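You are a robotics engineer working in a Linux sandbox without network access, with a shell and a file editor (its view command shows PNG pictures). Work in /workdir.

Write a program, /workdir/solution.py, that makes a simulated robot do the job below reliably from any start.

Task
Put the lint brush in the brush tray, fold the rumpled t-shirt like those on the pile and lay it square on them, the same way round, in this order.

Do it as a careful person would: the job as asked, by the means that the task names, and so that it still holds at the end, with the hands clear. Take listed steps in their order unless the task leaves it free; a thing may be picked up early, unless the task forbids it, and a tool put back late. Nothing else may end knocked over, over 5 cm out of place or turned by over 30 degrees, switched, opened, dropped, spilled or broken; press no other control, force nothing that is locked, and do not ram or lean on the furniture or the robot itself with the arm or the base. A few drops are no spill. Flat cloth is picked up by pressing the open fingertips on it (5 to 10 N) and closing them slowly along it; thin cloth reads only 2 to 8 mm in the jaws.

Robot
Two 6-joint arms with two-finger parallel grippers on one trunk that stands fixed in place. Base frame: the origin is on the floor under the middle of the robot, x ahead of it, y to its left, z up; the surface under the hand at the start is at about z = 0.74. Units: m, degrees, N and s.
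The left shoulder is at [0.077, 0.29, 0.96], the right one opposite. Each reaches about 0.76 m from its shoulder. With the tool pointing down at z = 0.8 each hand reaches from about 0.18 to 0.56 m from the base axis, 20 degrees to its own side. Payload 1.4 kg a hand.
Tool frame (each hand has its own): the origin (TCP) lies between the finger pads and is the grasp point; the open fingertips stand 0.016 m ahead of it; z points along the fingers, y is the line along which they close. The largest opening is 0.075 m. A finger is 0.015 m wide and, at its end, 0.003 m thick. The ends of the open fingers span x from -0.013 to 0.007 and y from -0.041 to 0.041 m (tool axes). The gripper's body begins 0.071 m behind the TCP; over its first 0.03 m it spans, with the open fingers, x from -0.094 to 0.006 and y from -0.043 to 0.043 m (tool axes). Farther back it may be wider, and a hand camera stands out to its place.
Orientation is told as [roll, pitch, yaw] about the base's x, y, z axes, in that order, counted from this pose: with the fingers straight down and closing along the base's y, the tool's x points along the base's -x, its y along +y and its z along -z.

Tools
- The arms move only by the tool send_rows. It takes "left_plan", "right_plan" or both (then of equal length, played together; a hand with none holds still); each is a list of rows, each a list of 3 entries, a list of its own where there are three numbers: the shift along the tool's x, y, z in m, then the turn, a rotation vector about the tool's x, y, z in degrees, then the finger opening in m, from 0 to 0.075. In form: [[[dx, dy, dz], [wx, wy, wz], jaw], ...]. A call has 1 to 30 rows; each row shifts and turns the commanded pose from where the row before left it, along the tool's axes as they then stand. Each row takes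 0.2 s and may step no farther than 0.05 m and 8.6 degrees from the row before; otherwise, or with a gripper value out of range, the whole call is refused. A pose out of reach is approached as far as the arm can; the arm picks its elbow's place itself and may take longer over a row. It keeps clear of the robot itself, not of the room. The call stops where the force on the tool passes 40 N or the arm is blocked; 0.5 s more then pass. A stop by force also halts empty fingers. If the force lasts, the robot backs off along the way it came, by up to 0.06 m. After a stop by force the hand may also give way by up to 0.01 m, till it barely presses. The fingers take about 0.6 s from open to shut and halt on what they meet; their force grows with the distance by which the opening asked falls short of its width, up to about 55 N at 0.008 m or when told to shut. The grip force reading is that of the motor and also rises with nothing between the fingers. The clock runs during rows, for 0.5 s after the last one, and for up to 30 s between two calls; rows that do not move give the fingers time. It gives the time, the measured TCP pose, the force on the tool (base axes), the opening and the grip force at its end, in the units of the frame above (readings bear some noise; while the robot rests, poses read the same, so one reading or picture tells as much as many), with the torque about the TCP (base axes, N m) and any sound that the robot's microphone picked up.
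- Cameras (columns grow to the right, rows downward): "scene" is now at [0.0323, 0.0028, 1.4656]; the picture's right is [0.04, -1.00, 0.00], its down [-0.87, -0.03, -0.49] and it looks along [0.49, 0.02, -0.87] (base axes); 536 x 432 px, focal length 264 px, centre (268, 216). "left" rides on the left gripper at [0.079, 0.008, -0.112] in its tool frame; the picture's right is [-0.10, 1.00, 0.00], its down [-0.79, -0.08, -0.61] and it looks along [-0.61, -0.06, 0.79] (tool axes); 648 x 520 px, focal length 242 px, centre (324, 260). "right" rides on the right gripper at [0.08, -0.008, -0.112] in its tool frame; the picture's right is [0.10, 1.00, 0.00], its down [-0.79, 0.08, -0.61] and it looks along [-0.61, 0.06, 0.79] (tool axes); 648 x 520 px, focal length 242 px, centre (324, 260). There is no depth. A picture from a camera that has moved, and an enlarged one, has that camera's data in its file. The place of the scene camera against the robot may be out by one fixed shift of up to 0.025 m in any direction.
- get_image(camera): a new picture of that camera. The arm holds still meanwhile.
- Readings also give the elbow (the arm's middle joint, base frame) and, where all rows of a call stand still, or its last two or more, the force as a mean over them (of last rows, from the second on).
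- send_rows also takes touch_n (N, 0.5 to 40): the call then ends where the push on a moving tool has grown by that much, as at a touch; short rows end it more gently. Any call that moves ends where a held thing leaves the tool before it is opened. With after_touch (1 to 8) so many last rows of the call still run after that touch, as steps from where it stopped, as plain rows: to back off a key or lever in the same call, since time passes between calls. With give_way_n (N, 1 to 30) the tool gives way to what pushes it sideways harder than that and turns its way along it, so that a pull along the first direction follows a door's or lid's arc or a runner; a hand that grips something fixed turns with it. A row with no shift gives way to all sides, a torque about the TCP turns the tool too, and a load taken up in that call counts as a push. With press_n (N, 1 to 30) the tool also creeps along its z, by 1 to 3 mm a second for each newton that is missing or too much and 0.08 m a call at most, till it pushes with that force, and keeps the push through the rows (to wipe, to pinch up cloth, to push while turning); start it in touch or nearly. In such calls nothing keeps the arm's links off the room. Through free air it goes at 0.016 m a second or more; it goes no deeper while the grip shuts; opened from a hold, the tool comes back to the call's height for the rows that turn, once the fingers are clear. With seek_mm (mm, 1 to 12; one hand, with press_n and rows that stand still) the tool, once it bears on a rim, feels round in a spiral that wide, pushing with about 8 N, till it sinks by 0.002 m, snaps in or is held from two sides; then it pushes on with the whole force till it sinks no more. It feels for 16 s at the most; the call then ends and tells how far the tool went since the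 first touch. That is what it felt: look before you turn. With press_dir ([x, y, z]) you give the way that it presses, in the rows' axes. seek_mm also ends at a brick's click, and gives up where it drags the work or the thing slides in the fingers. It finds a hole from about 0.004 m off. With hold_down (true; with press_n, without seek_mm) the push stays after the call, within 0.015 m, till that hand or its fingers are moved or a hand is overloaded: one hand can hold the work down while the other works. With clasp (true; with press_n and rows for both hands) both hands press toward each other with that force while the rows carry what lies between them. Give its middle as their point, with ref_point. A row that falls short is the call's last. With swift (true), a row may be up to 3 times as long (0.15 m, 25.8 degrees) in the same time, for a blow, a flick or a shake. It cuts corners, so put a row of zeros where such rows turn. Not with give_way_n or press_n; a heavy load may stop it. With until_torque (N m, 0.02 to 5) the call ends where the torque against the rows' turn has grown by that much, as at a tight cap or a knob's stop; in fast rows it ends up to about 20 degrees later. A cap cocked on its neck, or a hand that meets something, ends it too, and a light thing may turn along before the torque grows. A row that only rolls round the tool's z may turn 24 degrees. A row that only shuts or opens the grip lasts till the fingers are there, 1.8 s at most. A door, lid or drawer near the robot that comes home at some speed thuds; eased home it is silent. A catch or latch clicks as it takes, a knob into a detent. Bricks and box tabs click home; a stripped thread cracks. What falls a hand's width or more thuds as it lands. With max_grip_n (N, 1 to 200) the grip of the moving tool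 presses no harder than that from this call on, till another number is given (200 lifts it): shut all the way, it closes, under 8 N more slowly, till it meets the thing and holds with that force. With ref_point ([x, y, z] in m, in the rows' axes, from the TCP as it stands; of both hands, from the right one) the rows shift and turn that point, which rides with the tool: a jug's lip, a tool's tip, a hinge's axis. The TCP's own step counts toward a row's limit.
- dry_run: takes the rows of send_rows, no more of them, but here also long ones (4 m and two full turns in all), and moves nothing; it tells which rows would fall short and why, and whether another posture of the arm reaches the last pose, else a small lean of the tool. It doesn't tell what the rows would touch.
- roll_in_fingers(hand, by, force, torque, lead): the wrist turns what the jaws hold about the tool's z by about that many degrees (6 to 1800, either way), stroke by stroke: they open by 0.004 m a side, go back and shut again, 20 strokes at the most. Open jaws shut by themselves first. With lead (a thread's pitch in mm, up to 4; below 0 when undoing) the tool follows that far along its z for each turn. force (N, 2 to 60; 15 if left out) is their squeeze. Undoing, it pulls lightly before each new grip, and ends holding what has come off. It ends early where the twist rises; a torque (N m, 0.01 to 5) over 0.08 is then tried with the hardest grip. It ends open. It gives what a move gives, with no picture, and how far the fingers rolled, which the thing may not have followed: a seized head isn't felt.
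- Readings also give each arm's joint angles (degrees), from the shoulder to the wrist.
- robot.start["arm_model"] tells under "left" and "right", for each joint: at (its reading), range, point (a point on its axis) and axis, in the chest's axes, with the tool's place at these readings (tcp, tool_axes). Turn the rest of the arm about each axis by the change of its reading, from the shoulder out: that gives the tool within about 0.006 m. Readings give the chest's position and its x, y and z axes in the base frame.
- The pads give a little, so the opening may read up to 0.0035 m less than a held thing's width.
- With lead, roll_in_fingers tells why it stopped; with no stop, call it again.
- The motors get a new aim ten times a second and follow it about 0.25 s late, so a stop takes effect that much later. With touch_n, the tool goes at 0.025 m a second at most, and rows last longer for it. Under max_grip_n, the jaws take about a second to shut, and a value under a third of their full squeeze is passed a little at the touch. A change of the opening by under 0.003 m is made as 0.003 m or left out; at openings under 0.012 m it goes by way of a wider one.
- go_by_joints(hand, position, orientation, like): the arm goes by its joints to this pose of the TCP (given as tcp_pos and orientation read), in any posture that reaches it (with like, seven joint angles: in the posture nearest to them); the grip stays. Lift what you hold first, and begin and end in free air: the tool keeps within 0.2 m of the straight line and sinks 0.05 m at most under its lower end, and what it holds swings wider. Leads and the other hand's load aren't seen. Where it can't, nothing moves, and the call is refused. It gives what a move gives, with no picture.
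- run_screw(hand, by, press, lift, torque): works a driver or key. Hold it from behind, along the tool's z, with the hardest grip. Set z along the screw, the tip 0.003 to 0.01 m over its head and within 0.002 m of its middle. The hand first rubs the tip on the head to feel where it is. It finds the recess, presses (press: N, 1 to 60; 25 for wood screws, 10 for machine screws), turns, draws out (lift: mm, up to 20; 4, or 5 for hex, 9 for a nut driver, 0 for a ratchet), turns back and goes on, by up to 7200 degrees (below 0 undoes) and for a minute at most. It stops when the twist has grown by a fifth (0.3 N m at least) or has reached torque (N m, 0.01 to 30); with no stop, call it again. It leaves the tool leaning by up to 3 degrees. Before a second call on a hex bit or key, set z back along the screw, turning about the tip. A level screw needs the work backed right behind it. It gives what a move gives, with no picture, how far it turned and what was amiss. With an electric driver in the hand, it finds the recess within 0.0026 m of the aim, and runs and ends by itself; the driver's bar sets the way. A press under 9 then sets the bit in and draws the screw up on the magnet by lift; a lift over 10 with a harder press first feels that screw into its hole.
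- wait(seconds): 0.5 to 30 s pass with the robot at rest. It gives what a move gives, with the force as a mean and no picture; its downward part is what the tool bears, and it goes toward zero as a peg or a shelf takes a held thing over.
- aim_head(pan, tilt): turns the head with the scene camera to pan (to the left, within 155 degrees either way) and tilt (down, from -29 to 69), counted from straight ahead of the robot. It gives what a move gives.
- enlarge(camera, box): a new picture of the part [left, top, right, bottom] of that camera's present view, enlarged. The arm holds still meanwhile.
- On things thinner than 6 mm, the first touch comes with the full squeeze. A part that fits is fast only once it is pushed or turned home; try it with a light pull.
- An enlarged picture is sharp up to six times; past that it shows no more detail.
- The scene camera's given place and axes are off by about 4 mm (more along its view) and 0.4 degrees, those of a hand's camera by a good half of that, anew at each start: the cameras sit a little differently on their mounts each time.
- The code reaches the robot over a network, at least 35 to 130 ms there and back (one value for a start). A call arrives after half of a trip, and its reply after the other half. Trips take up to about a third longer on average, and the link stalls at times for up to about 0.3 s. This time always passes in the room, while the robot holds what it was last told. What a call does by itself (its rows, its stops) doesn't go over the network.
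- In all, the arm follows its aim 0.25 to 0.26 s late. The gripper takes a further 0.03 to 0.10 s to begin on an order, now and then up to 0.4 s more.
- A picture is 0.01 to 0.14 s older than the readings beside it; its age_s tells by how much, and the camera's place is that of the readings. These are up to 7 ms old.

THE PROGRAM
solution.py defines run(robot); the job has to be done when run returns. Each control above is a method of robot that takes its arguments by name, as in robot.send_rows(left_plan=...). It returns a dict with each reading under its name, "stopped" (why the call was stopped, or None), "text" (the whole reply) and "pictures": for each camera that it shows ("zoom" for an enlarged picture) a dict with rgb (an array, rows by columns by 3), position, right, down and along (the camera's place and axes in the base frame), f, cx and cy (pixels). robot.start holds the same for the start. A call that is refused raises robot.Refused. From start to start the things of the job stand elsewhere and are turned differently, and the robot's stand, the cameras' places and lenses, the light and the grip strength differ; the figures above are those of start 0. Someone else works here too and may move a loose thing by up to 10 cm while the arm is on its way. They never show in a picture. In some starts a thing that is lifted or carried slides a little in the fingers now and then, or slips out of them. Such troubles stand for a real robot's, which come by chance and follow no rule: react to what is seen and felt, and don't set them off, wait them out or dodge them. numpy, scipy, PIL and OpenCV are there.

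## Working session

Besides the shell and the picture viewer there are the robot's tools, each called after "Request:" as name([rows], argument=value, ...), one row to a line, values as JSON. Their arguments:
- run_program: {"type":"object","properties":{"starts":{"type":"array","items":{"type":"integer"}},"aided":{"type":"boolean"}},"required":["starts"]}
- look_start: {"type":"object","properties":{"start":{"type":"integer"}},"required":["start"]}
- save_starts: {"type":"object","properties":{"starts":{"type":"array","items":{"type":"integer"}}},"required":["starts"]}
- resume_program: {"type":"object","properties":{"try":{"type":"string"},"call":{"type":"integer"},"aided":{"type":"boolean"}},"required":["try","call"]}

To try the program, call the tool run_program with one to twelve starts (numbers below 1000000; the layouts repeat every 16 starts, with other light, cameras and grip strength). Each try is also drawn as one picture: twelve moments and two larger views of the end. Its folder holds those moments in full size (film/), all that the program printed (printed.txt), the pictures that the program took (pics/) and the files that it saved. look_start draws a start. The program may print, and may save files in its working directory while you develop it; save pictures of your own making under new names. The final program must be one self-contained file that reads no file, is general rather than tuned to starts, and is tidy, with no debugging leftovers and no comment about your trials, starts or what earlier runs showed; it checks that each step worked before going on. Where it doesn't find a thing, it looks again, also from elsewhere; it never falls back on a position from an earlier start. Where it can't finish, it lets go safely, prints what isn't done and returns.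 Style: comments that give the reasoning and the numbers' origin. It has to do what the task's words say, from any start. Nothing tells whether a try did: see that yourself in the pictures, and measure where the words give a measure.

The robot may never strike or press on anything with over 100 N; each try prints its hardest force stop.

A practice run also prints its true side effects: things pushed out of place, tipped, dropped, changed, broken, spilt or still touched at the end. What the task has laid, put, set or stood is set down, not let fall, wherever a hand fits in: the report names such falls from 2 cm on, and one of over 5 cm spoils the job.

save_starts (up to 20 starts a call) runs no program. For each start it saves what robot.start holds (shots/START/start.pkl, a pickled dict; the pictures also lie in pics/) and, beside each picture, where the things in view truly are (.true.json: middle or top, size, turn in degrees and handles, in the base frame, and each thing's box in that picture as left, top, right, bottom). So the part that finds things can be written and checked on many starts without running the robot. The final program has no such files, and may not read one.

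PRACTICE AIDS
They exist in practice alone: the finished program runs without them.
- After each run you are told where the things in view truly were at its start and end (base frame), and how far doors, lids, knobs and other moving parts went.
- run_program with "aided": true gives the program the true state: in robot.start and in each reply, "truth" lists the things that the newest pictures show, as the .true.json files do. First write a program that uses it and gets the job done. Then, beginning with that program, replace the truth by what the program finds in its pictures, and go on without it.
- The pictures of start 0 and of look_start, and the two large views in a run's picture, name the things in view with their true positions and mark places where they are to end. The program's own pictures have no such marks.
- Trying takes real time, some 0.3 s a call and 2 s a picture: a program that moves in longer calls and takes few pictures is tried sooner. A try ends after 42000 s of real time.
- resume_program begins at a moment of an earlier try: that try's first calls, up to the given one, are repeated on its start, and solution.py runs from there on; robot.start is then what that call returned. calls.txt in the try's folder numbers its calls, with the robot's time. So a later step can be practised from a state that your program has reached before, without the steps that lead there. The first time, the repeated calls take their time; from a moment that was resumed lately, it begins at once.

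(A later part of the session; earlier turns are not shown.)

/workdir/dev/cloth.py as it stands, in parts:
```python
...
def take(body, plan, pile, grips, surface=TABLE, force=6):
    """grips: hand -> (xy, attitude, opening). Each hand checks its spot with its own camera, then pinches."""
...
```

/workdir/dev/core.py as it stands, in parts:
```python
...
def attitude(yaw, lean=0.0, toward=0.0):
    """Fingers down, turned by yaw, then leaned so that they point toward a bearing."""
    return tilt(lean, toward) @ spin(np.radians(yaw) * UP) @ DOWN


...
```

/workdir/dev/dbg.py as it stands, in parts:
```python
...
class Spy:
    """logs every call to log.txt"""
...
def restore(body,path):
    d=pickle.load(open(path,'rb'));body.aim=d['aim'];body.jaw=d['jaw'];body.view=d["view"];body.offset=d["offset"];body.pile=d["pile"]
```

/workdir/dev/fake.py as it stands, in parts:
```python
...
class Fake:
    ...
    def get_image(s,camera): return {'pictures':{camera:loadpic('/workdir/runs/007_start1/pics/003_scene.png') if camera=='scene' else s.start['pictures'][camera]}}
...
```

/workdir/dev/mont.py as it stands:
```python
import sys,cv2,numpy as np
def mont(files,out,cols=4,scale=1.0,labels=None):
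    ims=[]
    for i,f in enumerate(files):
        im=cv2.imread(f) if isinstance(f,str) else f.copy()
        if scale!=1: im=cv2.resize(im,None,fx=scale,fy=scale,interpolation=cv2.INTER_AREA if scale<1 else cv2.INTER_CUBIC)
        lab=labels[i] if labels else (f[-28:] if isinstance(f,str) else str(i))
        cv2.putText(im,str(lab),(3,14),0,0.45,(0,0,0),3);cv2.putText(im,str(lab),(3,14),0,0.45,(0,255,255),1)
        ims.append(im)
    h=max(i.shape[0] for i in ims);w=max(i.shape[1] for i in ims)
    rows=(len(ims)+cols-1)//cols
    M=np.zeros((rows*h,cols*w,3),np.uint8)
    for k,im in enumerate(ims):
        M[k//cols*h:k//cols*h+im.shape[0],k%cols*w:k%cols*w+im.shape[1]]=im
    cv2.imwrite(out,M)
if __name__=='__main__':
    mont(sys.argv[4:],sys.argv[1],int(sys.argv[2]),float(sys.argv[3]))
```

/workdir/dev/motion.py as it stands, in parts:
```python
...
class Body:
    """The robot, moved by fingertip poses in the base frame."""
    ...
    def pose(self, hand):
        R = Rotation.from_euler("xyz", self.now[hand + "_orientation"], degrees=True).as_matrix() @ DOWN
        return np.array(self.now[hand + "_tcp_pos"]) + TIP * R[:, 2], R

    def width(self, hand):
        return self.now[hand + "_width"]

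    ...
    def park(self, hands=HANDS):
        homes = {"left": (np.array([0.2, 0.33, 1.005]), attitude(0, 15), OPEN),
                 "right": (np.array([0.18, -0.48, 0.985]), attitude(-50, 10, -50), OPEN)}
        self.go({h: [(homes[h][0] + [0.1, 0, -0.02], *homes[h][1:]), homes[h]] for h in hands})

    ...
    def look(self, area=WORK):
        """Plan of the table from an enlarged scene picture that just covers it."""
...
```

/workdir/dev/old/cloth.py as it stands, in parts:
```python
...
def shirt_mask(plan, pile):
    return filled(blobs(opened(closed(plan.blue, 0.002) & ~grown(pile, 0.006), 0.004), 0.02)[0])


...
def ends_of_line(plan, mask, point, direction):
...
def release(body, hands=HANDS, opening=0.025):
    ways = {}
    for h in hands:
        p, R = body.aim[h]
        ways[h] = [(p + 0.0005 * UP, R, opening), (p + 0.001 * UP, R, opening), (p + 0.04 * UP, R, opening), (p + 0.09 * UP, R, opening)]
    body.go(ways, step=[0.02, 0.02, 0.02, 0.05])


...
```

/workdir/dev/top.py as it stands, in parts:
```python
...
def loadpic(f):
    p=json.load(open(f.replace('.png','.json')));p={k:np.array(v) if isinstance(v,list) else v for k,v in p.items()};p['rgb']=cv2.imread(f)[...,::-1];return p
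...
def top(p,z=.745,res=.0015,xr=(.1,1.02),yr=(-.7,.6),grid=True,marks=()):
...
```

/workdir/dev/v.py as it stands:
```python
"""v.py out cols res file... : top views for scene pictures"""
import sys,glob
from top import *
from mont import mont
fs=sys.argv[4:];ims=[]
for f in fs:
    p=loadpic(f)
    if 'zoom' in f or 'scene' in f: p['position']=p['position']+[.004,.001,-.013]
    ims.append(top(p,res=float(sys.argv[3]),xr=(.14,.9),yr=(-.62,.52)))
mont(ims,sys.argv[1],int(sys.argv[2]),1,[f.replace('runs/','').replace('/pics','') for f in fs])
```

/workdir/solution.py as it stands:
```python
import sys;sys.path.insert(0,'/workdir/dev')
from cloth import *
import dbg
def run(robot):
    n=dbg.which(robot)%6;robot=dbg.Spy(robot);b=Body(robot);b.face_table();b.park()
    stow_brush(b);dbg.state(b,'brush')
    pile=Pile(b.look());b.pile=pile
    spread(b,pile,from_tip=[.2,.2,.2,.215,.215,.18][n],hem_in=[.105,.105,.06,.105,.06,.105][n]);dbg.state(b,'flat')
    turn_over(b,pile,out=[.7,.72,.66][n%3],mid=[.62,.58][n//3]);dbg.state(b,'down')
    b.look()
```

View /workdir/view/a.png

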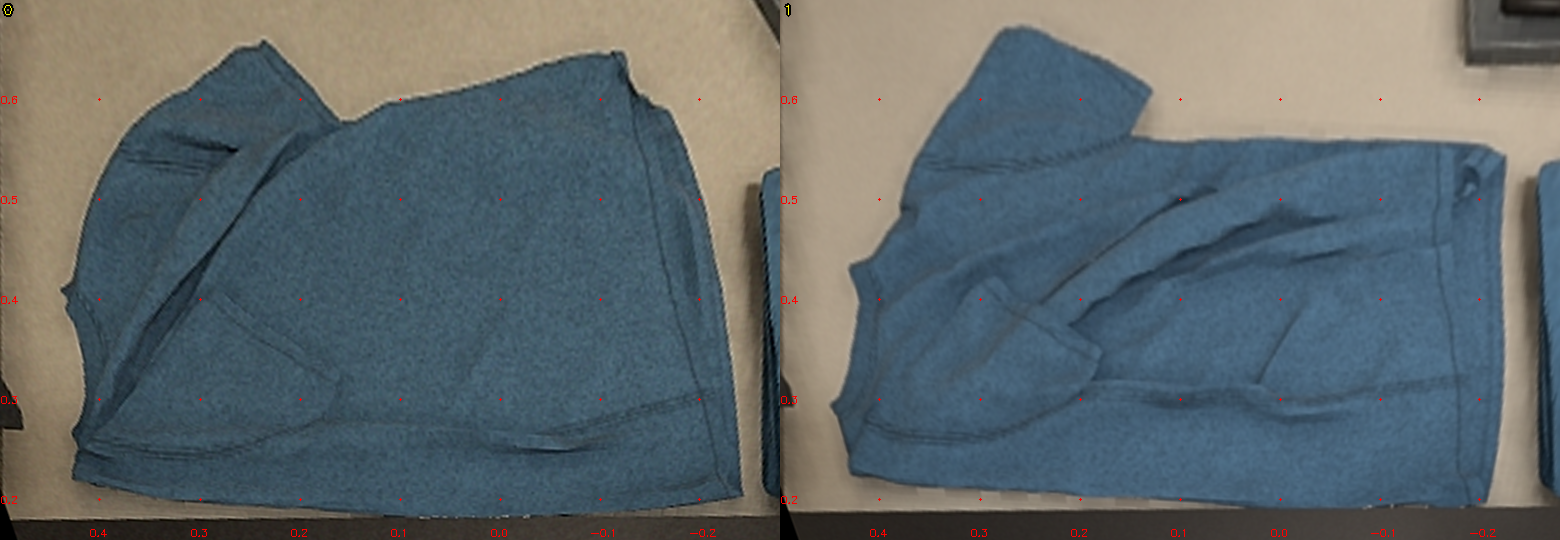

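View /workdir/view/b.png

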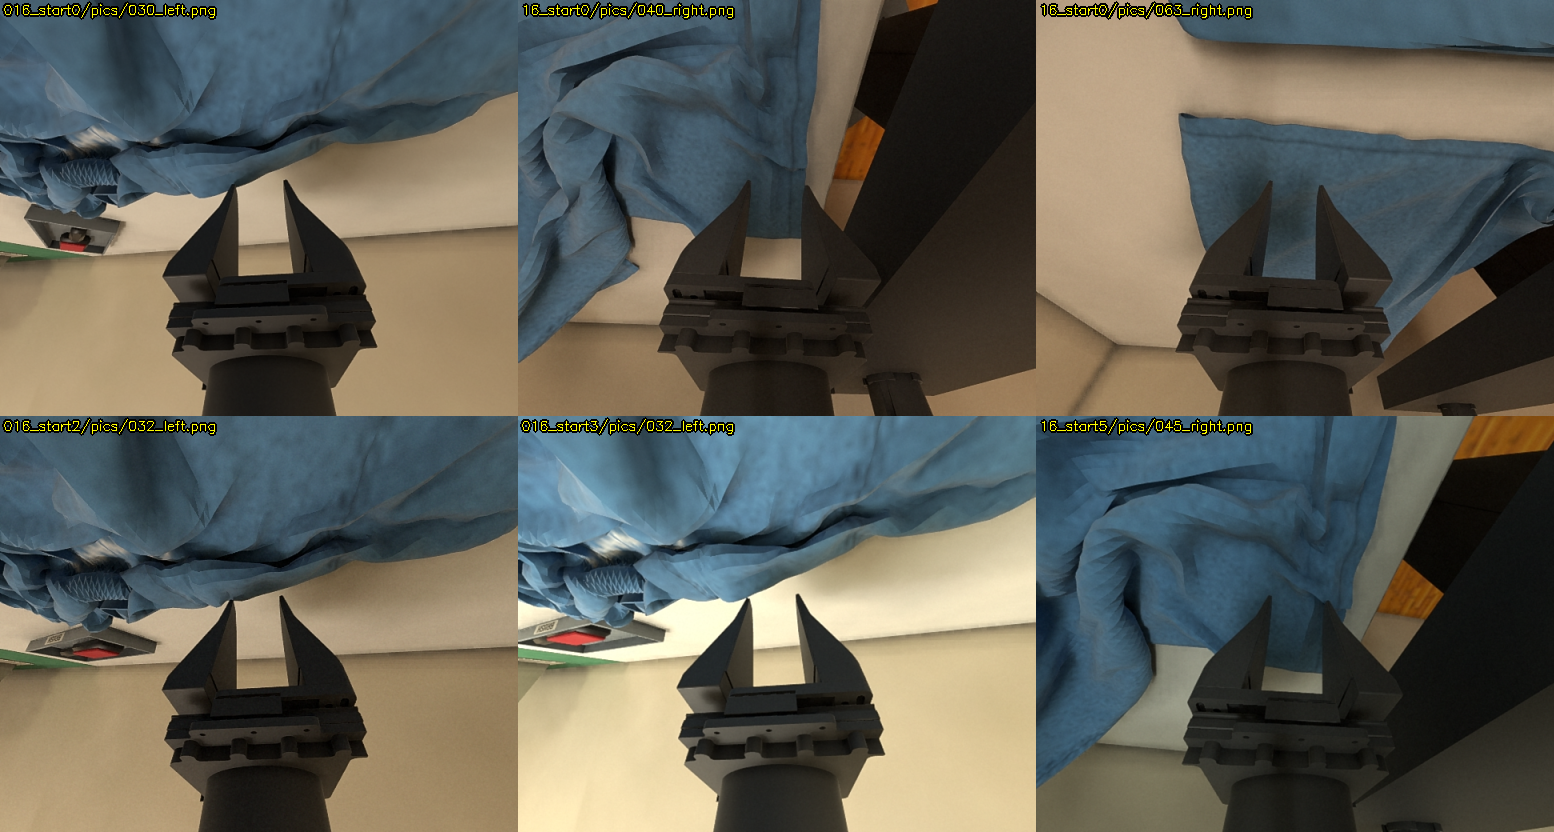

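```bash
cd /workdir; for s in 0 1; do grep -B1 "shirt" runs/016_start$s/log.txt | grep -v "^--" | cut -c1-260; done; python3 - <<'E'
import sys;sys.path.insert(0,'dev')
from top import *
from mont import mont
ims=[]
for f in ['runs/016_start0/pics/059_zoom.png','runs/016_start1/pics/064_zoom.png']:
    p=loadpic(f);p['position']=p['position']+[.004,.001,-.013]
    ims.append(top(p,res=.001,xr=(.16,.7),yr=(-.28,.5)))
mont(ims,'view/a.png',2)
E
```

```text
#2 get_image {'camera': 'scene'} t=None real=1
      shirt [[0.212, 0.164, 0.742], [0.201, -0.19, 0.764], [0.577, -0.237, 0.743], [0.594, 0.231, 0.747]] neck [0.597, -0.049, 0.77] open 0.44 top 0.792 {}
#4 enlarge {'camera': 'scene', 'box': [68, 120, 512, 336]} t=None real=3
      shirt [[0.212, 0.164, 0.742], [0.201, -0.19, 0.764], [0.577, -0.237, 0.743], [0.594, 0.231, 0.747]] neck [0.597, -0.049, 0.77] open 0.44 top 0.792 {}
#11 enlarge {'camera': 'scene', 'box': [68, 120, 512, 336]} t=None real=13
      shirt [[0.212, 0.164, 0.742], [0.201, -0.19, 0.764], [0.577, -0.237, 0.743], [0.594, 0.231, 0.747]] neck [0.597, -0.049, 0.77] open 0.44 top 0.792 {}
#21 enlarge {'camera': 'scene', 'box': [68, 120, 512, 336]} t=None real=29
      shirt [[0.212, 0.164, 0.742], [0.201, -0.19, 0.764], [0.577, -0.237, 0.743], [0.594, 0.231, 0.747]] neck [0.597, -0.049, 0.77] open 0.44 top 0.792 {}
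#22 enlarge {'camera': 'scene', 'box': [68, 120, 512, 336]} t=None real=29
      shirt [[0.212, 0.164, 0.742], [0.201, -0.19, 0.764], [0.577, -0.237, 0.743], [0.594, 0.231, 0.747]] neck [0.597, -0.049, 0.77] open 0.44 top 0.792 {}
#40 get_image {'camera': 'scene'} t=None real=641
      shirt [[0.495, -0.164, 1.263], [0.536, -0.22, 0.973], [0.597, 0.278, 0.869], [0.5, 0.337, 1.139]] neck [0.549, 0.397, 1.193] open 0.15 top 1.323 {}
#46 enlarge {'camera': 'scene', 'box': [68, 120, 512, 336]} t=None real=796
      shirt [[0.186, -0.173, 0.742], [0.535, -0.206, 0.753], [0.652, 0.31, 0.746], [0.304, 0.333, 0.743]] neck [0.318, 0.426, 0.742] open 0.71 top 0.78 {}
#60 get_image {'camera': 'scene'} t=None real=962
      shirt [[0.526, -0.19, 0.956], [0.532, -0.237, 1.233], [0.572, 0.292, 1.145], [0.502, 0.258, 0.829]] neck [0.544, 0.42, 1.16] open 0.15 top 1.324 {}
#66 enlarge {'camera': 'scene', 'box': [68, 120, 512, 336]} t=None real=1058
      shirt [[0.566, -0.184, 0.742], [0.306, -0.217, 0.746], [0.392, 0.293, 0.754], [0.651, 0.251, 0.743]] neck [0.34, 0.412, 0.742] open 0.74 top 0.774 {}
#2 get_image {'camera': 'scene'} t=None real=1
      shirt [[0.212, 0.164, 0.742], [0.201, -0.19, 0.764], [0.577, -0.237, 0.743], [0.594, 0.231, 0.747]] neck [0.597, -0.049, 0.77] open 0.44 top 0.792 {}
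#4 enlarge {'camera': 'scene', 'box': [58, 116, 525, 343]} t=None real=3
      shirt [[0.212, 0.164, 0.742], [0.201, -0.19, 0.764], [0.577, -0.237, 0.743], [0.594, 0.231, 0.747]] neck [0.597, -0.049, 0.77] open 0.44 top 0.792 {}
#11 enlarge {'camera': 'scene', 'box': [58, 116, 525, 343]} t=None real=12
      shirt [[0.212, 0.164, 0.742], [0.201, -0.19, 0.764], [0.577, -0.237, 0.743], [0.594, 0.231, 0.747]] neck [0.597, -0.049, 0.77] open 0.44 top 0.792 {}
#23 enlarge {'camera': 'scene', 'box': [58, 116, 525, 343]} t=None real=29
      shirt [[0.212, 0.164, 0.742], [0.201, -0.19, 0.764], [0.577, -0.237, 0.743], [0.594, 0.231, 0.747]] neck [0.597, -0.049, 0.77] open 0.44 top 0.792 {}
#24 enlarge {'camera': 'scene', 'box': [58, 116, 525, 343]} t=None real=29
      shirt [[0.212, 0.164, 0.742], [0.201, -0.19, 0.764], [0.577, -0.237, 0.743], [0.594, 0.231, 0.747]] neck [0.597, -0.049, 0.77] open 0.44 top 0.792 {}
#45 get_image {'camera': 'scene'} t=None real=607
      shirt [[0.509, -0.173, 1.226], [0.551, -0.227, 1.0], [0.587, 0.265, 0.889], [0.506, 0.342, 1.156]] neck [0.509, 0.401, 1.2] open 0.14 top 1.346 {}
#51 enlarge {'camera': 'scene', 'box': [58, 116, 525, 343]} t=None real=711
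      shirt [[0.18, -0.173, 0.744], [0.522, -0.222, 0.753], [0.654, 0.292, 0.75], [0.303, 0.334, 0.741]] neck [0.329, 0.414, 0.742] open 0.7 top 0.78 {}
#65 get_image {'camera': 'scene'} t=None real=846
      shirt [[0.519, -0.249, 0.967], [0.559, -0.225, 1.208], [0.565, 0.303, 1.152], [0.527, 0.266, 0.842]] neck [0.527, 0.401, 1.176] open 0.11 top 1.328 {}
#71 enlarge {'camera': 'scene', 'box': [58, 116, 525, 343]} t=None real=934
      shirt [[0.535, -0.234, 0.745], [0.313, -0.197, 0.744], [0.403, 0.297, 0.754], [0.655, 0.259, 0.741]] neck [0.364, 0.422, 0.742] open 0.7 top 0.774 {}
```

View /workdir/view/a.png

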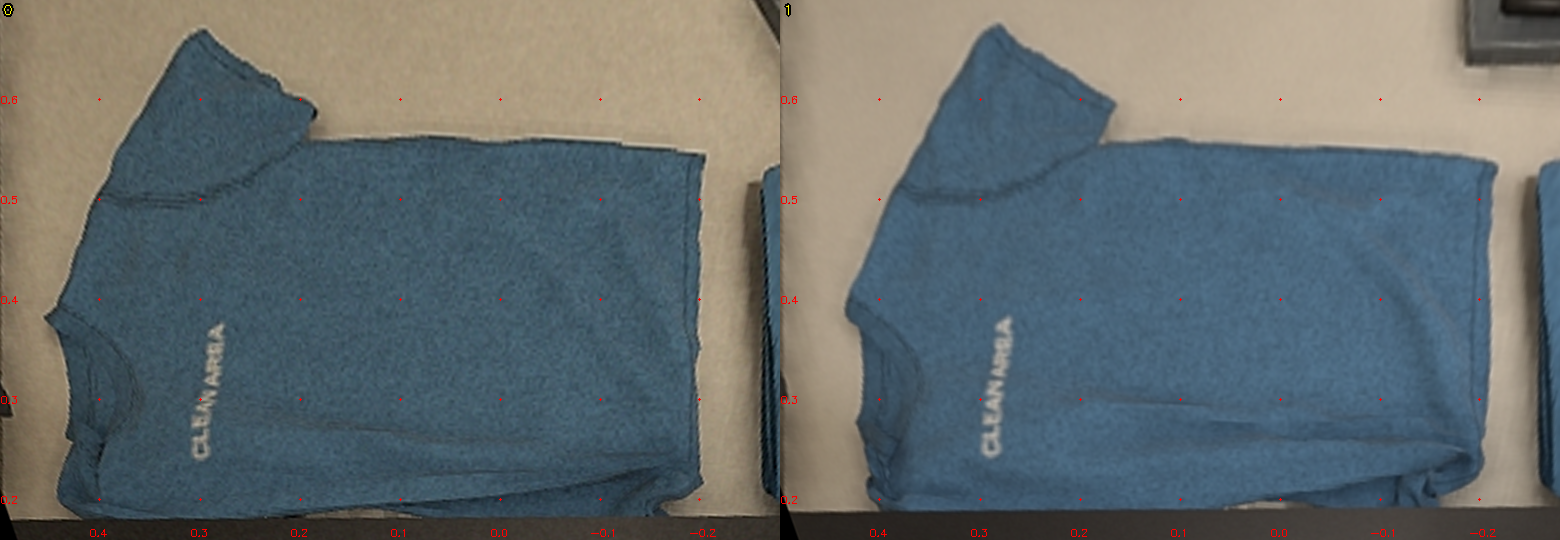

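```bash
cd /workdir; for r in 011_start2 012_start2 013_start6 014_start2 015_start6; do echo "=== $r"; cat runs/$r/solution.py | cut -c1-260; done; for d in runs/013_* runs/015_* runs/014_*; do echo $d; cat $d/printed.txt | head -12 | cut -c1-200; done
```

```text
=== 011_start2
import sys;sys.path.insert(0,'/workdir/dev')
from cloth import *
import dbg
def run(robot):
    robot=dbg.Spy(robot);b=Body(robot);dbg.restore(b,'/workdir/runs/010_start2/state_strip.pkl')
    inward=.03
    near,far=np.array([.293,.03]),np.array([.558,.028])
    pts={'left':near+[inward,0],'right':far-[inward+.012,0]}
    grips={'left':(pts['left'],attitude(0)),'right':(pts['right'],attitude(25,20,25))}
    b.hover(grips,.06);print(b.pinch(grips,.06,force=7),b.width('left'),b.width('right'))
    def put(L,R,z,yaw):
        out={}
        for h,p in(('left',L),('right',R)):
            tip=at(p,z)
            for lean in range(0,91,2):
                A=attitude(yaw+25*(h=='right'),lean,b.reach[h].toward(tip))
                if b.reach[h].can(tip-TIP*A[:,2],A,.025) and lean>=(z-.92)*150: break
            out[h]=(tip-TIP*A[:,2],A,None)
        return out
    def run(st,step=.03):
        st=[put(*s) for s in st];ok=b.go({h:[s[h] for s in st] for h in HANDS},step=step)
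        robot.get_image(camera='scene');robot.get_image(camera='left');robot.get_image(camera='right')
        return ok
    run([((.31,.08),(.53,.08),.82,0),((.30,.17),(.52,.14),.92,-8)])
    run([((.29,.28),(.495,.19),1.03,-22),((.30,.34),(.475,.2),1.14,-38)])
    run([((.36,.2),(.42,-.015),1.15,-75),((.42,.1),(.42,-.125),1.15,-90)])
    run([((.55,.1),(.55,-.125),1.15,-90),((.55,.1),(.55,-.125),1.11,-90),((.4,.1),(.4,-.125),.94,-90)])
    run([((.3,.1),(.3,-.125),.84,-90),((.225,.1),(.225,-.125),.76,-90)])
    release(b);b.park();look(b)
=== 012_start2
import sys;sys.path.insert(0,'/workdir/dev')
from cloth import *
import dbg
def run(robot):
    robot=dbg.Spy(robot);b=Body(robot);dbg.restore(b,'/workdir/runs/010_start2/state_strip.pkl')
    def test(hand,xy,yaw,opening,force,watch,wyaw):
        other='left' if hand=='right' else 'right'
        g={hand:(np.array(xy),b.facing(hand,at(xy,.79),yaw))}
        b.hover(g,opening)
        b.go({other:[(at(watch,.92),attitude(wyaw,25,wyaw),OPEN),(at(watch,.8),attitude(wyaw,25,wyaw),OPEN)]})
        b.pinch(g,opening,force=force)
        p,R=b.aim[hand]
        b.go({hand:(at(xy,.86),None,None)})
        robot.get_image(camera=other);robot.get_image(camera='scene')
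        print(xy,yaw,opening,force,b.width(hand),[c[2] for c in robot.shirt()['own_corners']])
        b.go({hand:(at(xy,.765),None,None)})
        release(b,[hand])
        b.go({other:(at(watch,.95),None,None)})
    test('left',(.335,.05),-90,.05,7,(.3,-.22),70)
    test('right',(.33,-.21),0,.04,7,(.25,.02),-60)
    test('right',(.555,-.17),90,.06,7,(.56,.1),-80)
    b.park();look(b)
=== 013_start6
import sys;sys.path.insert(0,'/workdir/dev')
from cloth import *
import dbg
def run(robot):
    n=dbg.which(robot)//16;robot=dbg.Spy(robot);b=Body(robot);b.face_table()
    lean,w,press=[(35,.04,3),(50,.04,3),(62,.06,3),(50,.04,0),(62,.06,0),(70,.075,0)][n]
    R=attitude(0,lean,-90);d=np.array([0,-1.,0]);edge=np.array([.27,.152,TABLE])
    low=R[:,1]*np.sign(-R[2,1])
    tcp=lambda tip,w:tip-TIP*R[:,2]-(w/2+.002)*low
    s=edge-.03*d
    b.must({'left':[(np.array([.29,.2,.95]),None,w),(tcp(s+.05*UP,w),R,w),(tcp(s+.012*UP,w),R,w)]})
    b.go({'left':(tcp(s-.004*UP,w),R,w)},step=.008,rest=1)
    robot.get_image(camera='left')
    o=dict(press_n=press,press_dir=(-R[2]).tolist()) if press else {}
    for k in range(2):
        b.go({'left':(b.aim['left'][0]+.035*d,R,w)},step=.008,**o)
        robot.get_image(camera='left')
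    p=b.aim['left'][0]
    b.go({'left':[(p+.5*w*low*.6,R,0),(p+.5*w*low*.6,R,0),(p+.5*w*low*.6,R,0)]},step=.008,max_grip_n=35)
    robot.get_image(camera='left')
    b.go({'left':(p+.08*UP,R,0)},step=.03)
    robot.get_image(camera='left');robot.get_image(camera='scene')
    print(n,lean,w,press,b.width('left'))
=== 014_start2
import sys;sys.path.insert(0,'/workdir/dev')
from cloth import *
import dbg
def run(robot):
    robot=dbg.Spy(robot);b=Body(robot);dbg.restore(b,'/workdir/runs/010_start2/state_strip.pkl')
    def test(spots,yaw,opening,force):
        g={h:(np.array(xy),b.facing(h,at(xy,.79),yaw*(1 if h=='right' else -1))) for h,xy in spots.items()}
        b.hover(g,opening)
        b.pinch(g,opening,force=force)
        b.go({h:(at(xy,.81),None,None) for h,xy in spots.items()})
        for h in g: robot.get_image(camera=h)
        robot.get_image(camera='scene')
        print(spots,yaw,opening,force,[b.width(h) for h in g],robot.shirt()['own_corners'])
        b.go({h:(at(xy,.765),None,None) for h,xy in spots.items()})
        release(b,list(g),opening)
    test({'left':(.425,.275),'right':(.345,-.225)},90,.035,14)
    test({'left':(.505,.24),'right':(.515,-.215)},0,.035,24)
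    b.park();look(b)
=== 015_start6
import sys;sys.path.insert(0,'/workdir/dev')
from cloth import *
import dbg
def run(robot):
    n=dbg.which(robot)//16;robot=dbg.Spy(robot);b=Body(robot);b.face_table();b.park()
    plan=look(b);pile=find_pile(plan);mask=shirt_mask(plan,pile);edge=outline(plan,mask)
    tip=edge[np.argmax(edge@[.6,1])]
    dy,inset,w,force=[(.19,.025,.022,4),(.19,.035,.022,4),(.22,.03,.022,4),(.22,.04,.022,4),(.22,.03,.03,7),(.25,.035,.022,4)][n]
    crest=plan.lift(ends_of_line(plan,mask,tip-[0,dy],np.array([1.,0]))[1],TABLE+.015)
    L=crest-[inset,0]
    R=attitude(-90,0,0) if b.reach['left'].can(at(L,.79),attitude(-90)) else None
    for lean in range(0,60,2):
        R=attitude(-90,lean,-35)
        if b.reach['left'].can(at(L,.8),R,.012): break
    g={'left':(L,R)}
    b.hover(g,w,.81);robot.get_image(camera='left')
    b.pinch(g,w,force=force);robot.get_image(camera='left')
    print(n,crest,lean,b.width('left'))
    b.go({'left':[b.spot('left',at(L+[.04,.0],.82),-90),b.spot('left',at(L+[.11,.02],.8),-90),b.spot('left',at(L+[.12,.02],.765),-90)]},step=.025)
    release(b,['left']);b.park(['left']);look(b)
runs/013_start22
1 50 0.04 3 0.0
runs/013_start38
2 62 0.06 3 0.0024
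runs/013_start54
3 50 0.04 0 0.0034
runs/013_start6
0 35 0.04 3 0.0026
runs/013_start70
4 62 0.06 0 0.0034
runs/013_start86
5 70 0.075 0 0.0031
runs/015_start22
1 [0.61781181 0.04924975] 20 0.0
runs/015_start38
2 [0.60597896 0.01375456] 24 0.0027
runs/015_start54
3 [0.62767157 0.02164381] 24 0.0023
runs/015_start6
0 [0.60795457 0.04136203] 22 0.0
runs/015_start70
4 [0.63161946 0.01769854] 28 0.0032
runs/015_start86
5 [ 0.6335912  -0.01976728] 32 0.0007
runs/014_start2
{'left': (0.425, 0.275), 'right': (0.345, -0.225)} 90 0.035 14 [0.004, 0.0023] [[0.369, -0.248, 0.742], [0.512, -0.236, 0.742], [0.427, 0.285, 0.781], [0.515, 0.248, 0.741]]
{'left': (0.505, 0.24), 'right': (0.515, -0.215)} 0 0.035 24 [0.0021, 0.0021] [[0.368, -0.248, 0.742], [0.512, -0.236, 0.742], [0.426, 0.286, 0.757], [0.516, 0.247, 0.741]]
```

```bash
cd /workdir; cat runs/010_start2/solution.py | cut -c1-220; ls runs/011_start2/pics | grep -v json | tr '\n' ' '; python3 dev/v.py view/a.png 3 0.0025 $(for s in 0 1 2 3 4 5; do ls runs/010_start$s/pics/*zoom.png | tail -1; done); python3 dev/mont.py view/b.png 3 0.9 $(ls runs/011_start2/pics/*scene.png | tail -5) $(ls runs/011_start2/pics/*zoom.png | tail -1)
```

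```text
import sys;sys.path.insert(0,'/workdir/dev')
from cloth import *
import dbg
def run(robot):
    v=dbg.which(robot)%6;robot=dbg.Spy(robot)
    b=Body(robot);b.park();b.face_table()
    pile=find_pile(look(b))
    try:
        stow_brush(b);dbg.state(b,'brush')
        spread(b,pile,**[{},dict(from_tip=.11),dict(from_tip=.15),dict(inset=.05),dict(from_tip=.15,inset=.05),dict(lag=.02)][v]);dbg.state(b,'flat')
        fold_sides(b,pile,**[{},dict(lag=.05),dict(bulge=.6,lag=.04),dict(lag=.04),dict(bulge=0,lag=.04),dict(pull=.015,lag=.04)][v]);dbg.state(b,'strip')
        stack(b,pile,((.367,-.396),.185),**[{},dict(dip=.02),dict(swing=.02),dict(dip=.04),{},dict(swing=.02,dip=.03)][v]);dbg.state(b,'done')
    except Trouble as e: print('trouble',e);return
    look(b);look(b,area=(.16,.62,-.6,-.2))ls: cannot access 'runs/011_start2/pics': No such file or directory
ls: cannot access 'runs/011_start2/pics/*scene.png': No such file or directory
ls: cannot access 'runs/011_start2/pics/*zoom.png': No such file or directory
Traceback (most recent call last):
  File "/workdir/dev/mont.py", line 17, in <module>
    mont(sys.argv[4:],sys.argv[1],int(sys.argv[2]),float(sys.argv[3]))
    ~~~~^^^^^^^^^^^^^^^^^^^^^^^^^^^^^^^^^^^^^^^^^^^^^^^^^^^^^^^^^^^^^^
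  File "/workdir/dev/mont.py", line 10, in mont
    h=max(i.shape[0] for i in ims);w=max(i.shape[1] for i in ims)
ValueError: max() iterable argument is empty
```

View /workdir/view/a.png

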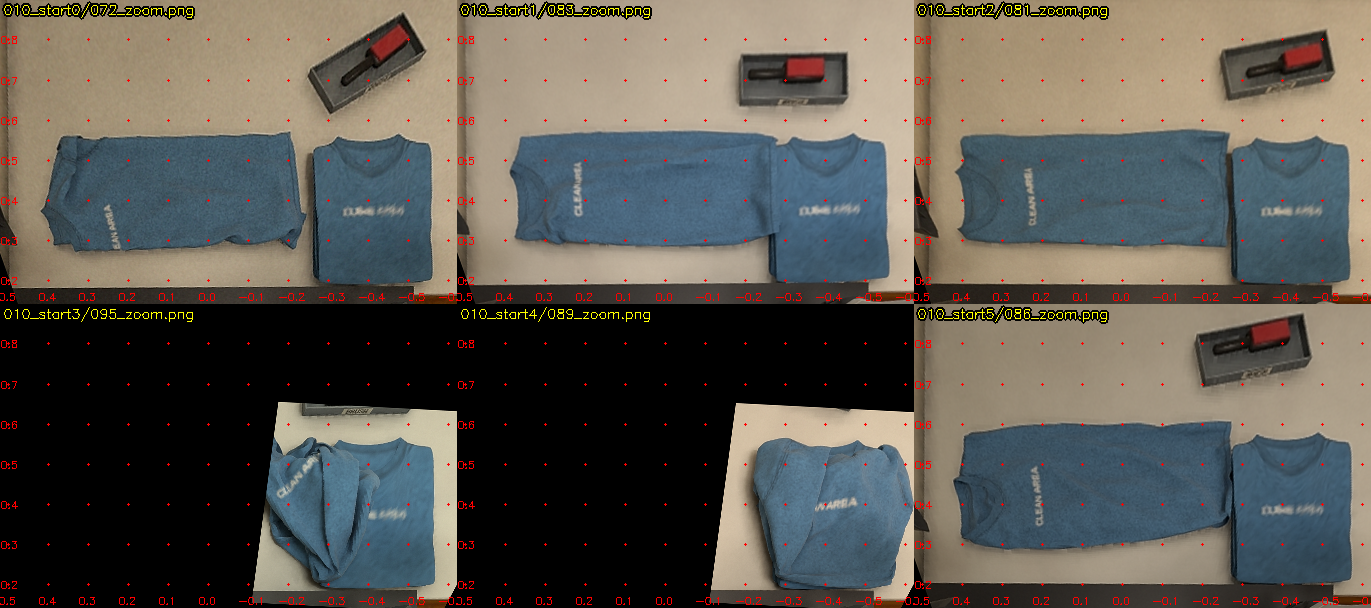

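View /workdir/view/b.png

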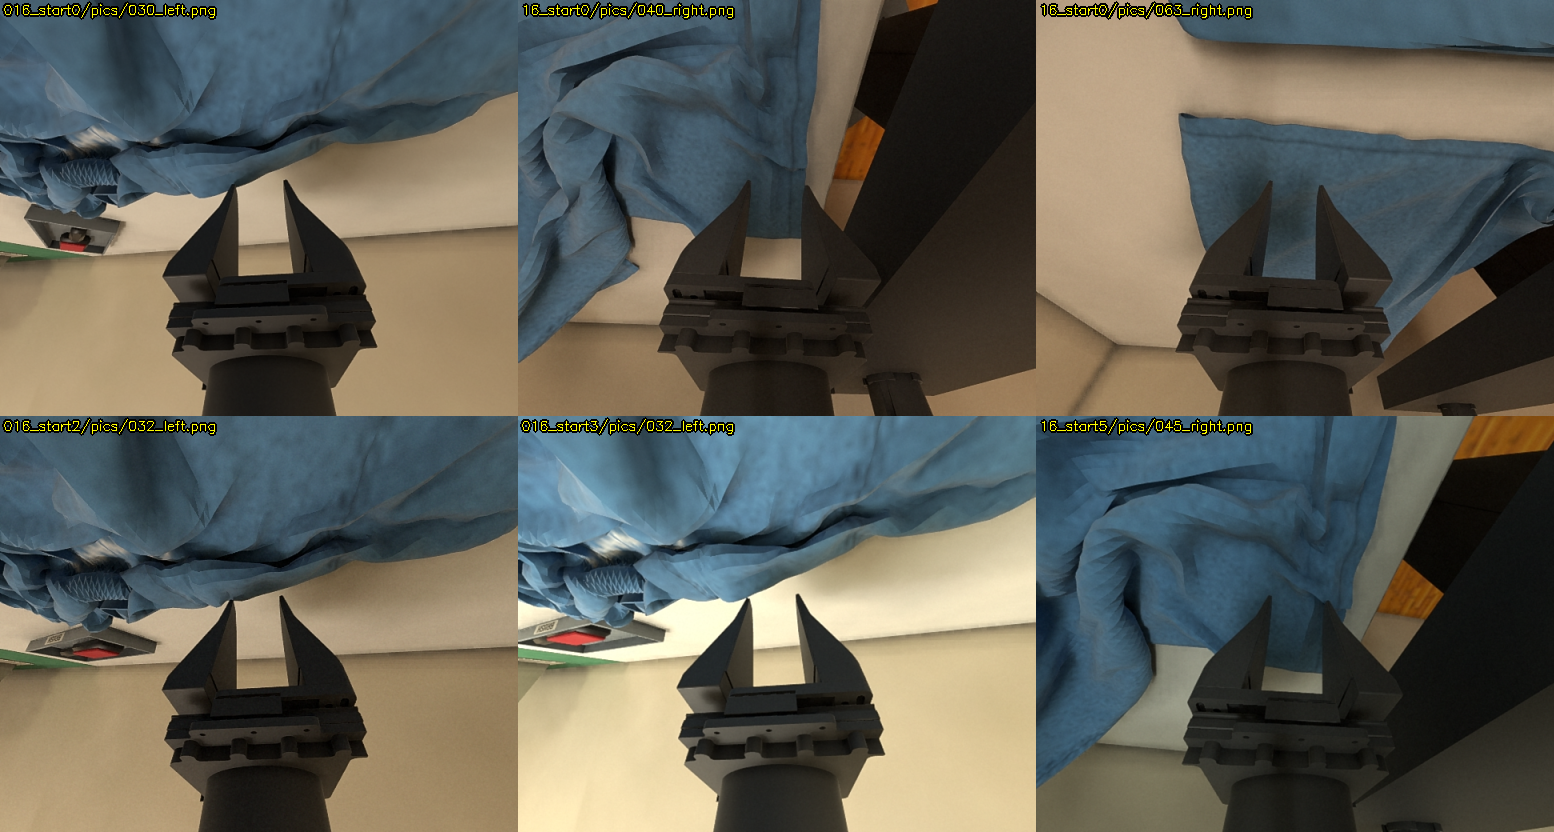

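```bash
cd /workdir; ls runs/011_start2 runs/012_start2 runs/010_start4/pics runs/010_start4/film| grep -v json | tr '\n' ' '; sed -n '/def fold_sides/,$p' dev/old/cloth.py | cut -c1-250
```

```text
runs/010_start4/film: 00_0s.png 01_11s.png 02_22s.png 03_46s.png 04_58s.png 05_70s.png 06_75s.png 07_87s.png 08_98s.png 09_117s.png 10_133s.png 11_145s.png  runs/010_start4/pics: 000_left.png 000_right.png 000_scene.png 003_scene.png 004_zoom.png 005_zoom.png 012_zoom.png 028_zoom.png 045_scene.png 051_zoom.png 054_left.png 055_right.png 066_scene.png 074_zoom.png 081_scene.png 082_right.png 088_zoom.png 089_zoom.png  runs/011_start2: calls.txt film film.png log.txt printed.txt solution.py  runs/012_start2: calls.txt film film.png log.txt pics printed.txt solution.py def fold_sides(body, pile, width=0.286, hang=0.285, bulge=0.3, pull=0.0, inward=0.02, lag=0.03, flap=0.105):
    plan = look(body)
    mask = shirt_mask(plan, pile)
    edge = outline(plan, mask)
    f = far_side(edge)
    axis, across = f["axis"], f["across"]
    hem, _ = ends_of_line(plan, mask, f["point"] - across * flap, axis)
    shoulder = f["top"][np.argmax((f["top"] - f["collar"]) @ across > 0.063)]
    pts = {"left": shoulder - inward * axis, "right": hem + inward * axis}
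    body.robot.log('fold', f["collar"], *np.round([f["sharp"], f["inward"], f["up"], f["bent"], bearing(axis)], 3), hem, shoulder)
    turn = bearing(axis) - 90
    body.peek = True
    take(body, {"left": (pts["left"], turn - 90, -axis), "right": (pts["right"], turn + 90, axis)})
    body.peek = False
    line = Line(body, np.linalg.norm(pts["left"] - pts["right"]) + 0.02)
    near = 0.26
    line.move([(0.53, 0.93), (0.55, 1.1), (0.53, 1.3)], rest=1)
    line.tighten(lag)
    body.robot.get_image(camera="scene")
    line.move([(0.5, 1.25), (0.3, TABLE + hang + 0.02), (near, TABLE + hang)], step=0.03)
    run = width - 0.015 + pull
    path = []
    for t in np.linspace(0, 1, 9)[1:]:
        chord = np.array([t, 1 - t])
        q = chord + bulge * (unit(chord) - chord)
        path.append((near + run * q[0], TABLE + 0.008 + (hang - 0.008) * q[1]))
    line.move(path, step=0.03)
    line.span = line.measured()
    line.move(path[-1:])
    release(body)
    body.park()


def stack(body, pile, pile_box, length=0.365, inward=0.018, reach_x=0.49, swing=0.045, dip=0.0, extra=0.015):
    plan = look(body)
    mask = shirt_mask(plan, pile)
    edge = outline(plan, mask)
    middle, yaw, _, _ = box_of(edge)
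    axis = heading(yaw) * np.sign(heading(yaw)[1])
    across = np.array([axis[1], -axis[0]])
    top = np.percentile((edge - middle) @ axis, 99)
    near, far = ends_of_line(plan, mask, middle + axis * (top - length - 0.008), across)
    pts = {"left": near + inward * across, "right": far - inward * across}
    body.robot.log('stack', near, far, bearing(across))
    yaw = bearing(across)
    take(body, {"left": (pts["left"], yaw, across), "right": (pts["right"], yaw + 15, -across)})
    span = np.linalg.norm(pts["left"] - pts["right"]) + extra
    def pair(mid, z, yaw, tilt=0):
        out = {}
        for h, sign in (("left", -1), ("right", 1)):
            tip = at(np.array(mid) + sign * span / 2 * heading(yaw), z)
            for lean in range(0, 91, 2):
                R = spin(np.radians(tilt) * np.array([0, 1.0, 0])) @ attitude(yaw + 15 * (h == "right"), lean, body.reach[h].toward(tip))
                if all(body.reach[h].can(tip - TIP * R[:, 2] + dz * UP, R, 0.004) for dz in (0, 0.09 if z < 0.85 else 0)) and lean >= (z - 0.92) * 150:
                    break
            out[h] = (tip - TIP * R[:, 2], R, None)
        return out
    def run(stops, step):
        stops = [pair(*s) for s in stops]
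        return body.must({h: [s[h] for s in stops] for h in HANDS}, step=step)
    mid = (pts["left"] + pts["right"]) / 2
    (px, py), x0 = pile_box
    high = PILE_TOP + length + 0.015
    run([(mid + [0.01, 0], 0.88, yaw - 5), (mid + [0.02, -0.03], 1.03, -30), ((0.42, -0.05), 1.13, -60), ((0.42, -0.2), high, -90), ((0.40, py), high, -90)], 0.04)
    body.robot.get_image(camera="scene")
    body.robot.get_image(camera="right")
    run([((reach_x, py), high - 0.015, -90), ((reach_x, py), high - 0.04 - dip, -90), ((0.42, py), 1.0 - dip, -90), ((0.3, py), 0.89, -90), ((0.23, py), 0.83, -90, 10), ((x0 + 0.01, py), PILE_TOP + 0.02, -90, 20)], [swing, 0.04, 0.035, 0.035, 0.03, 0
    release(body)
    body.go({"left": body.spot("left", [0.3, 0.0, 0.98], -45)})
    body.park()
```

View /workdir/runs/010_start4/film.png

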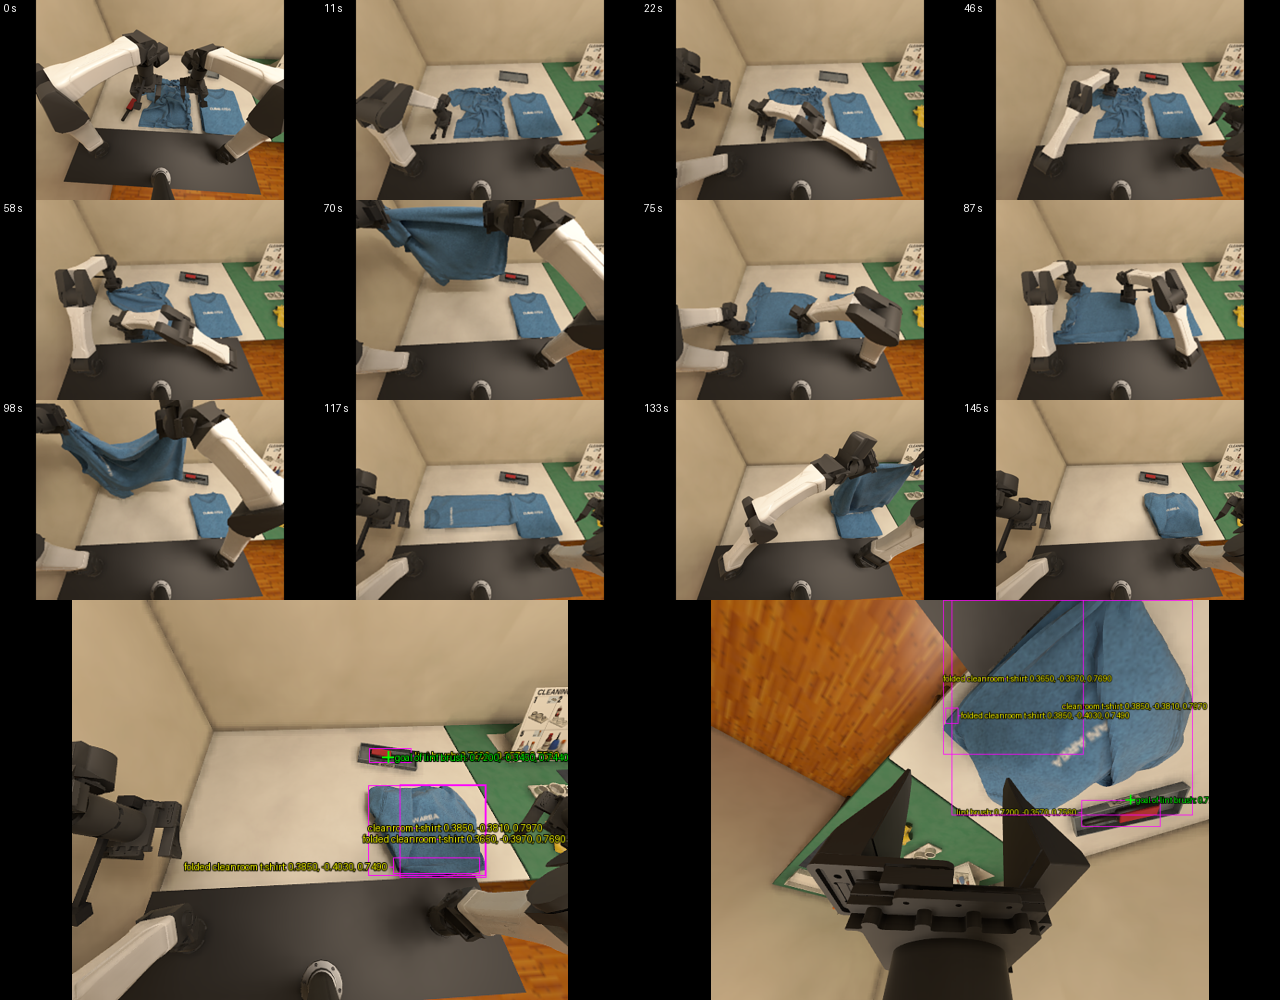

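```bash
cd /workdir; python3 dev/mont.py view/b.png 2 1.1 runs/010_start4/pics/081_scene.png runs/010_start4/pics/082_right.png runs/010_start4/pics/074_zoom.png runs/010_start4/film/10_133s.png; python3 -c "
import cv2;i=cv2.imread('view/b.png');print(i.shape);cv2.imwrite('view/b.png',cv2.resize(i,None,fx=1300/i.shape[1],fy=1300/i.shape[1],interpolation=cv2.INTER_AREA))"
```

```text
(1144, 1426, 3)
```

View /workdir/view/b.png

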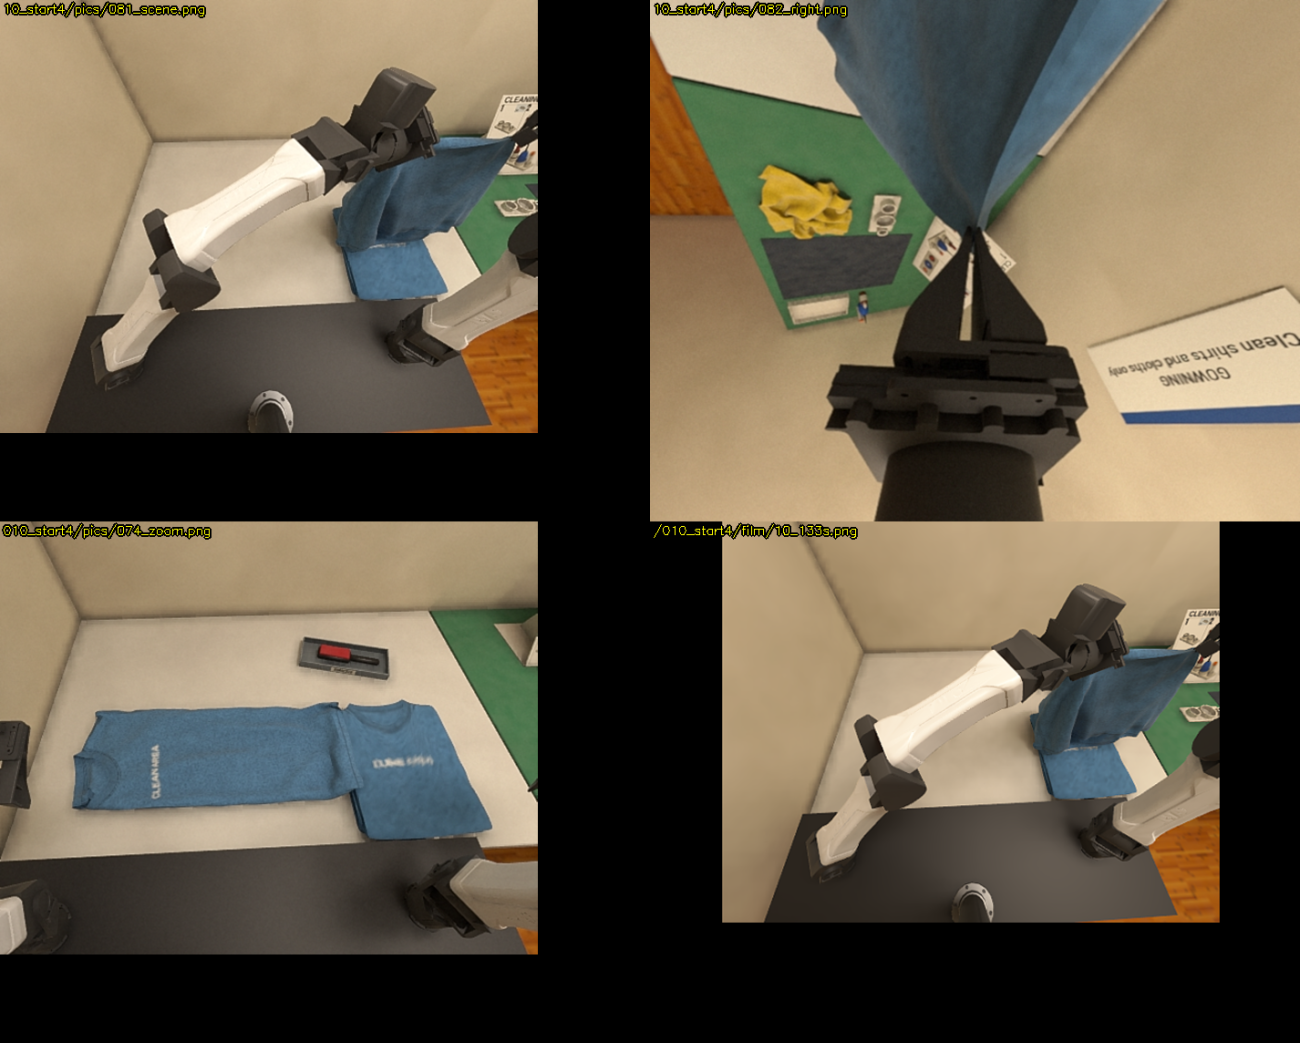

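```bash
cd /workdir; grep "== state" runs/016_start1/log.txt; sed -n '48,53p' runs/016_start1/calls.txt | cut -c1-120; cat > solution.py <<'E'
import sys;sys.path.insert(0,'/workdir/dev')
from cloth import *
import dbg
def run(robot):
    robot=dbg.Spy(robot);b=Body(robot);dbg.restore(b,'/workdir/runs/016_start1/state_flat.pkl');pile=b.pile
    b.offset={h:np.zeros(2) for h in HANDS}
    for x,yaw,opening,inward,force in [(.47,0,.05,.01,6),(.38,0,.035,.004,3),(.3,90,.05,.012,12)]:
        plan=b.look();mask=shirt_mask(plan,pile.mask)
        hem=ends_of_line(plan,mask,np.array([x,0]),np.array([0,1.]))[0]+[0,inward]
        try: take(b,plan,pile,{'right':(hem,attitude(yaw),opening)},force=force)
        except Trouble as e: print(e)
        robot.get_image(camera='right')
        spot=b.pose('right')[0][:2]
        b.go({'right':(at(spot+[0,.07],.87),None,None)},step=.03)
        print(x,yaw,opening,inward,force,b.width('right'))
        robot.get_image(camera='right');b.look((.18,.7,-.35,.1))
        b.go({'right':[(at(spot-[0,.01],.79),None,None),(at(spot-[0,.015],.752),None,None)]},step=.03)
        b.release(['right']);b.park(['right'])
    b.look()
E
```

```text
== state brush after call 22
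== state flat after call 50
== state down after call 70
48 85.8 s send_rows
49 87.7 s send_rows
50 92.3 s send_rows
51 92.4 s enlarge
52 97.4 s send_rows
53 97.4 s get_image
```

Request:
resume_program(try="016_start1", call=50, aided=true)

```text
start 1: the program ran to its end; ended at 156 s after 44 calls; force stops 0; side effects: none; picture: runs/017_start1/film.png
truly, at the start (base frame, m): lint brush middle [0.401, 0.337, 0.752], turned -8.0 degrees; brush tray top [0.686, -0.323, 0.744], turned -90.0 degrees; cleanroom t-shirt middle [0.451, -0.041, 0.754], its own corners (two of the hem, then the upper outer ends) [[0.212, 0.164, 0.742], [0.201, -0.19, 0.764], [0.577, -0.237, 0.743], [0.594, 0.231, 0.747]], the middle of its top edge [0.597, -0.049, 0.77], 44% lying open; folded cleanroom t-shirt middle [0.367, -0.396, 0.769], turned -89.0 degrees; folded cleanroom t-shirt middle [0.385, -0.403, 0.749], turned -91.0 degrees
truly, at the end (base frame, m): lint brush middle [0.68, -0.318, 0.756], turned -91.0 degrees; brush tray top [0.685, -0.323, 0.744], turned -89.0 degrees; cleanroom t-shirt middle [0.349, 0.129, 0.749], its own corners (two of the hem, then the upper outer ends) [[0.19, -0.195, 0.742], [0.382, -0.178, 0.742], [0.654, 0.278, 0.748], [0.304, 0.333, 0.741]], the middle of its top edge [0.33, 0.412, 0.742], 65% lying open; folded cleanroom t-shirt middle [0.367, -0.396, 0.769], turned -89.0 degrees; folded cleanroom t-shirt middle [0.385, -0.403, 0.749], turned -91.0 degrees
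0.47 0 0.05 0.01 6 0.0033
0.38 0 0.035 0.004 3 0.0024
0.3 90 0.05 0.012 12 0.0053
```

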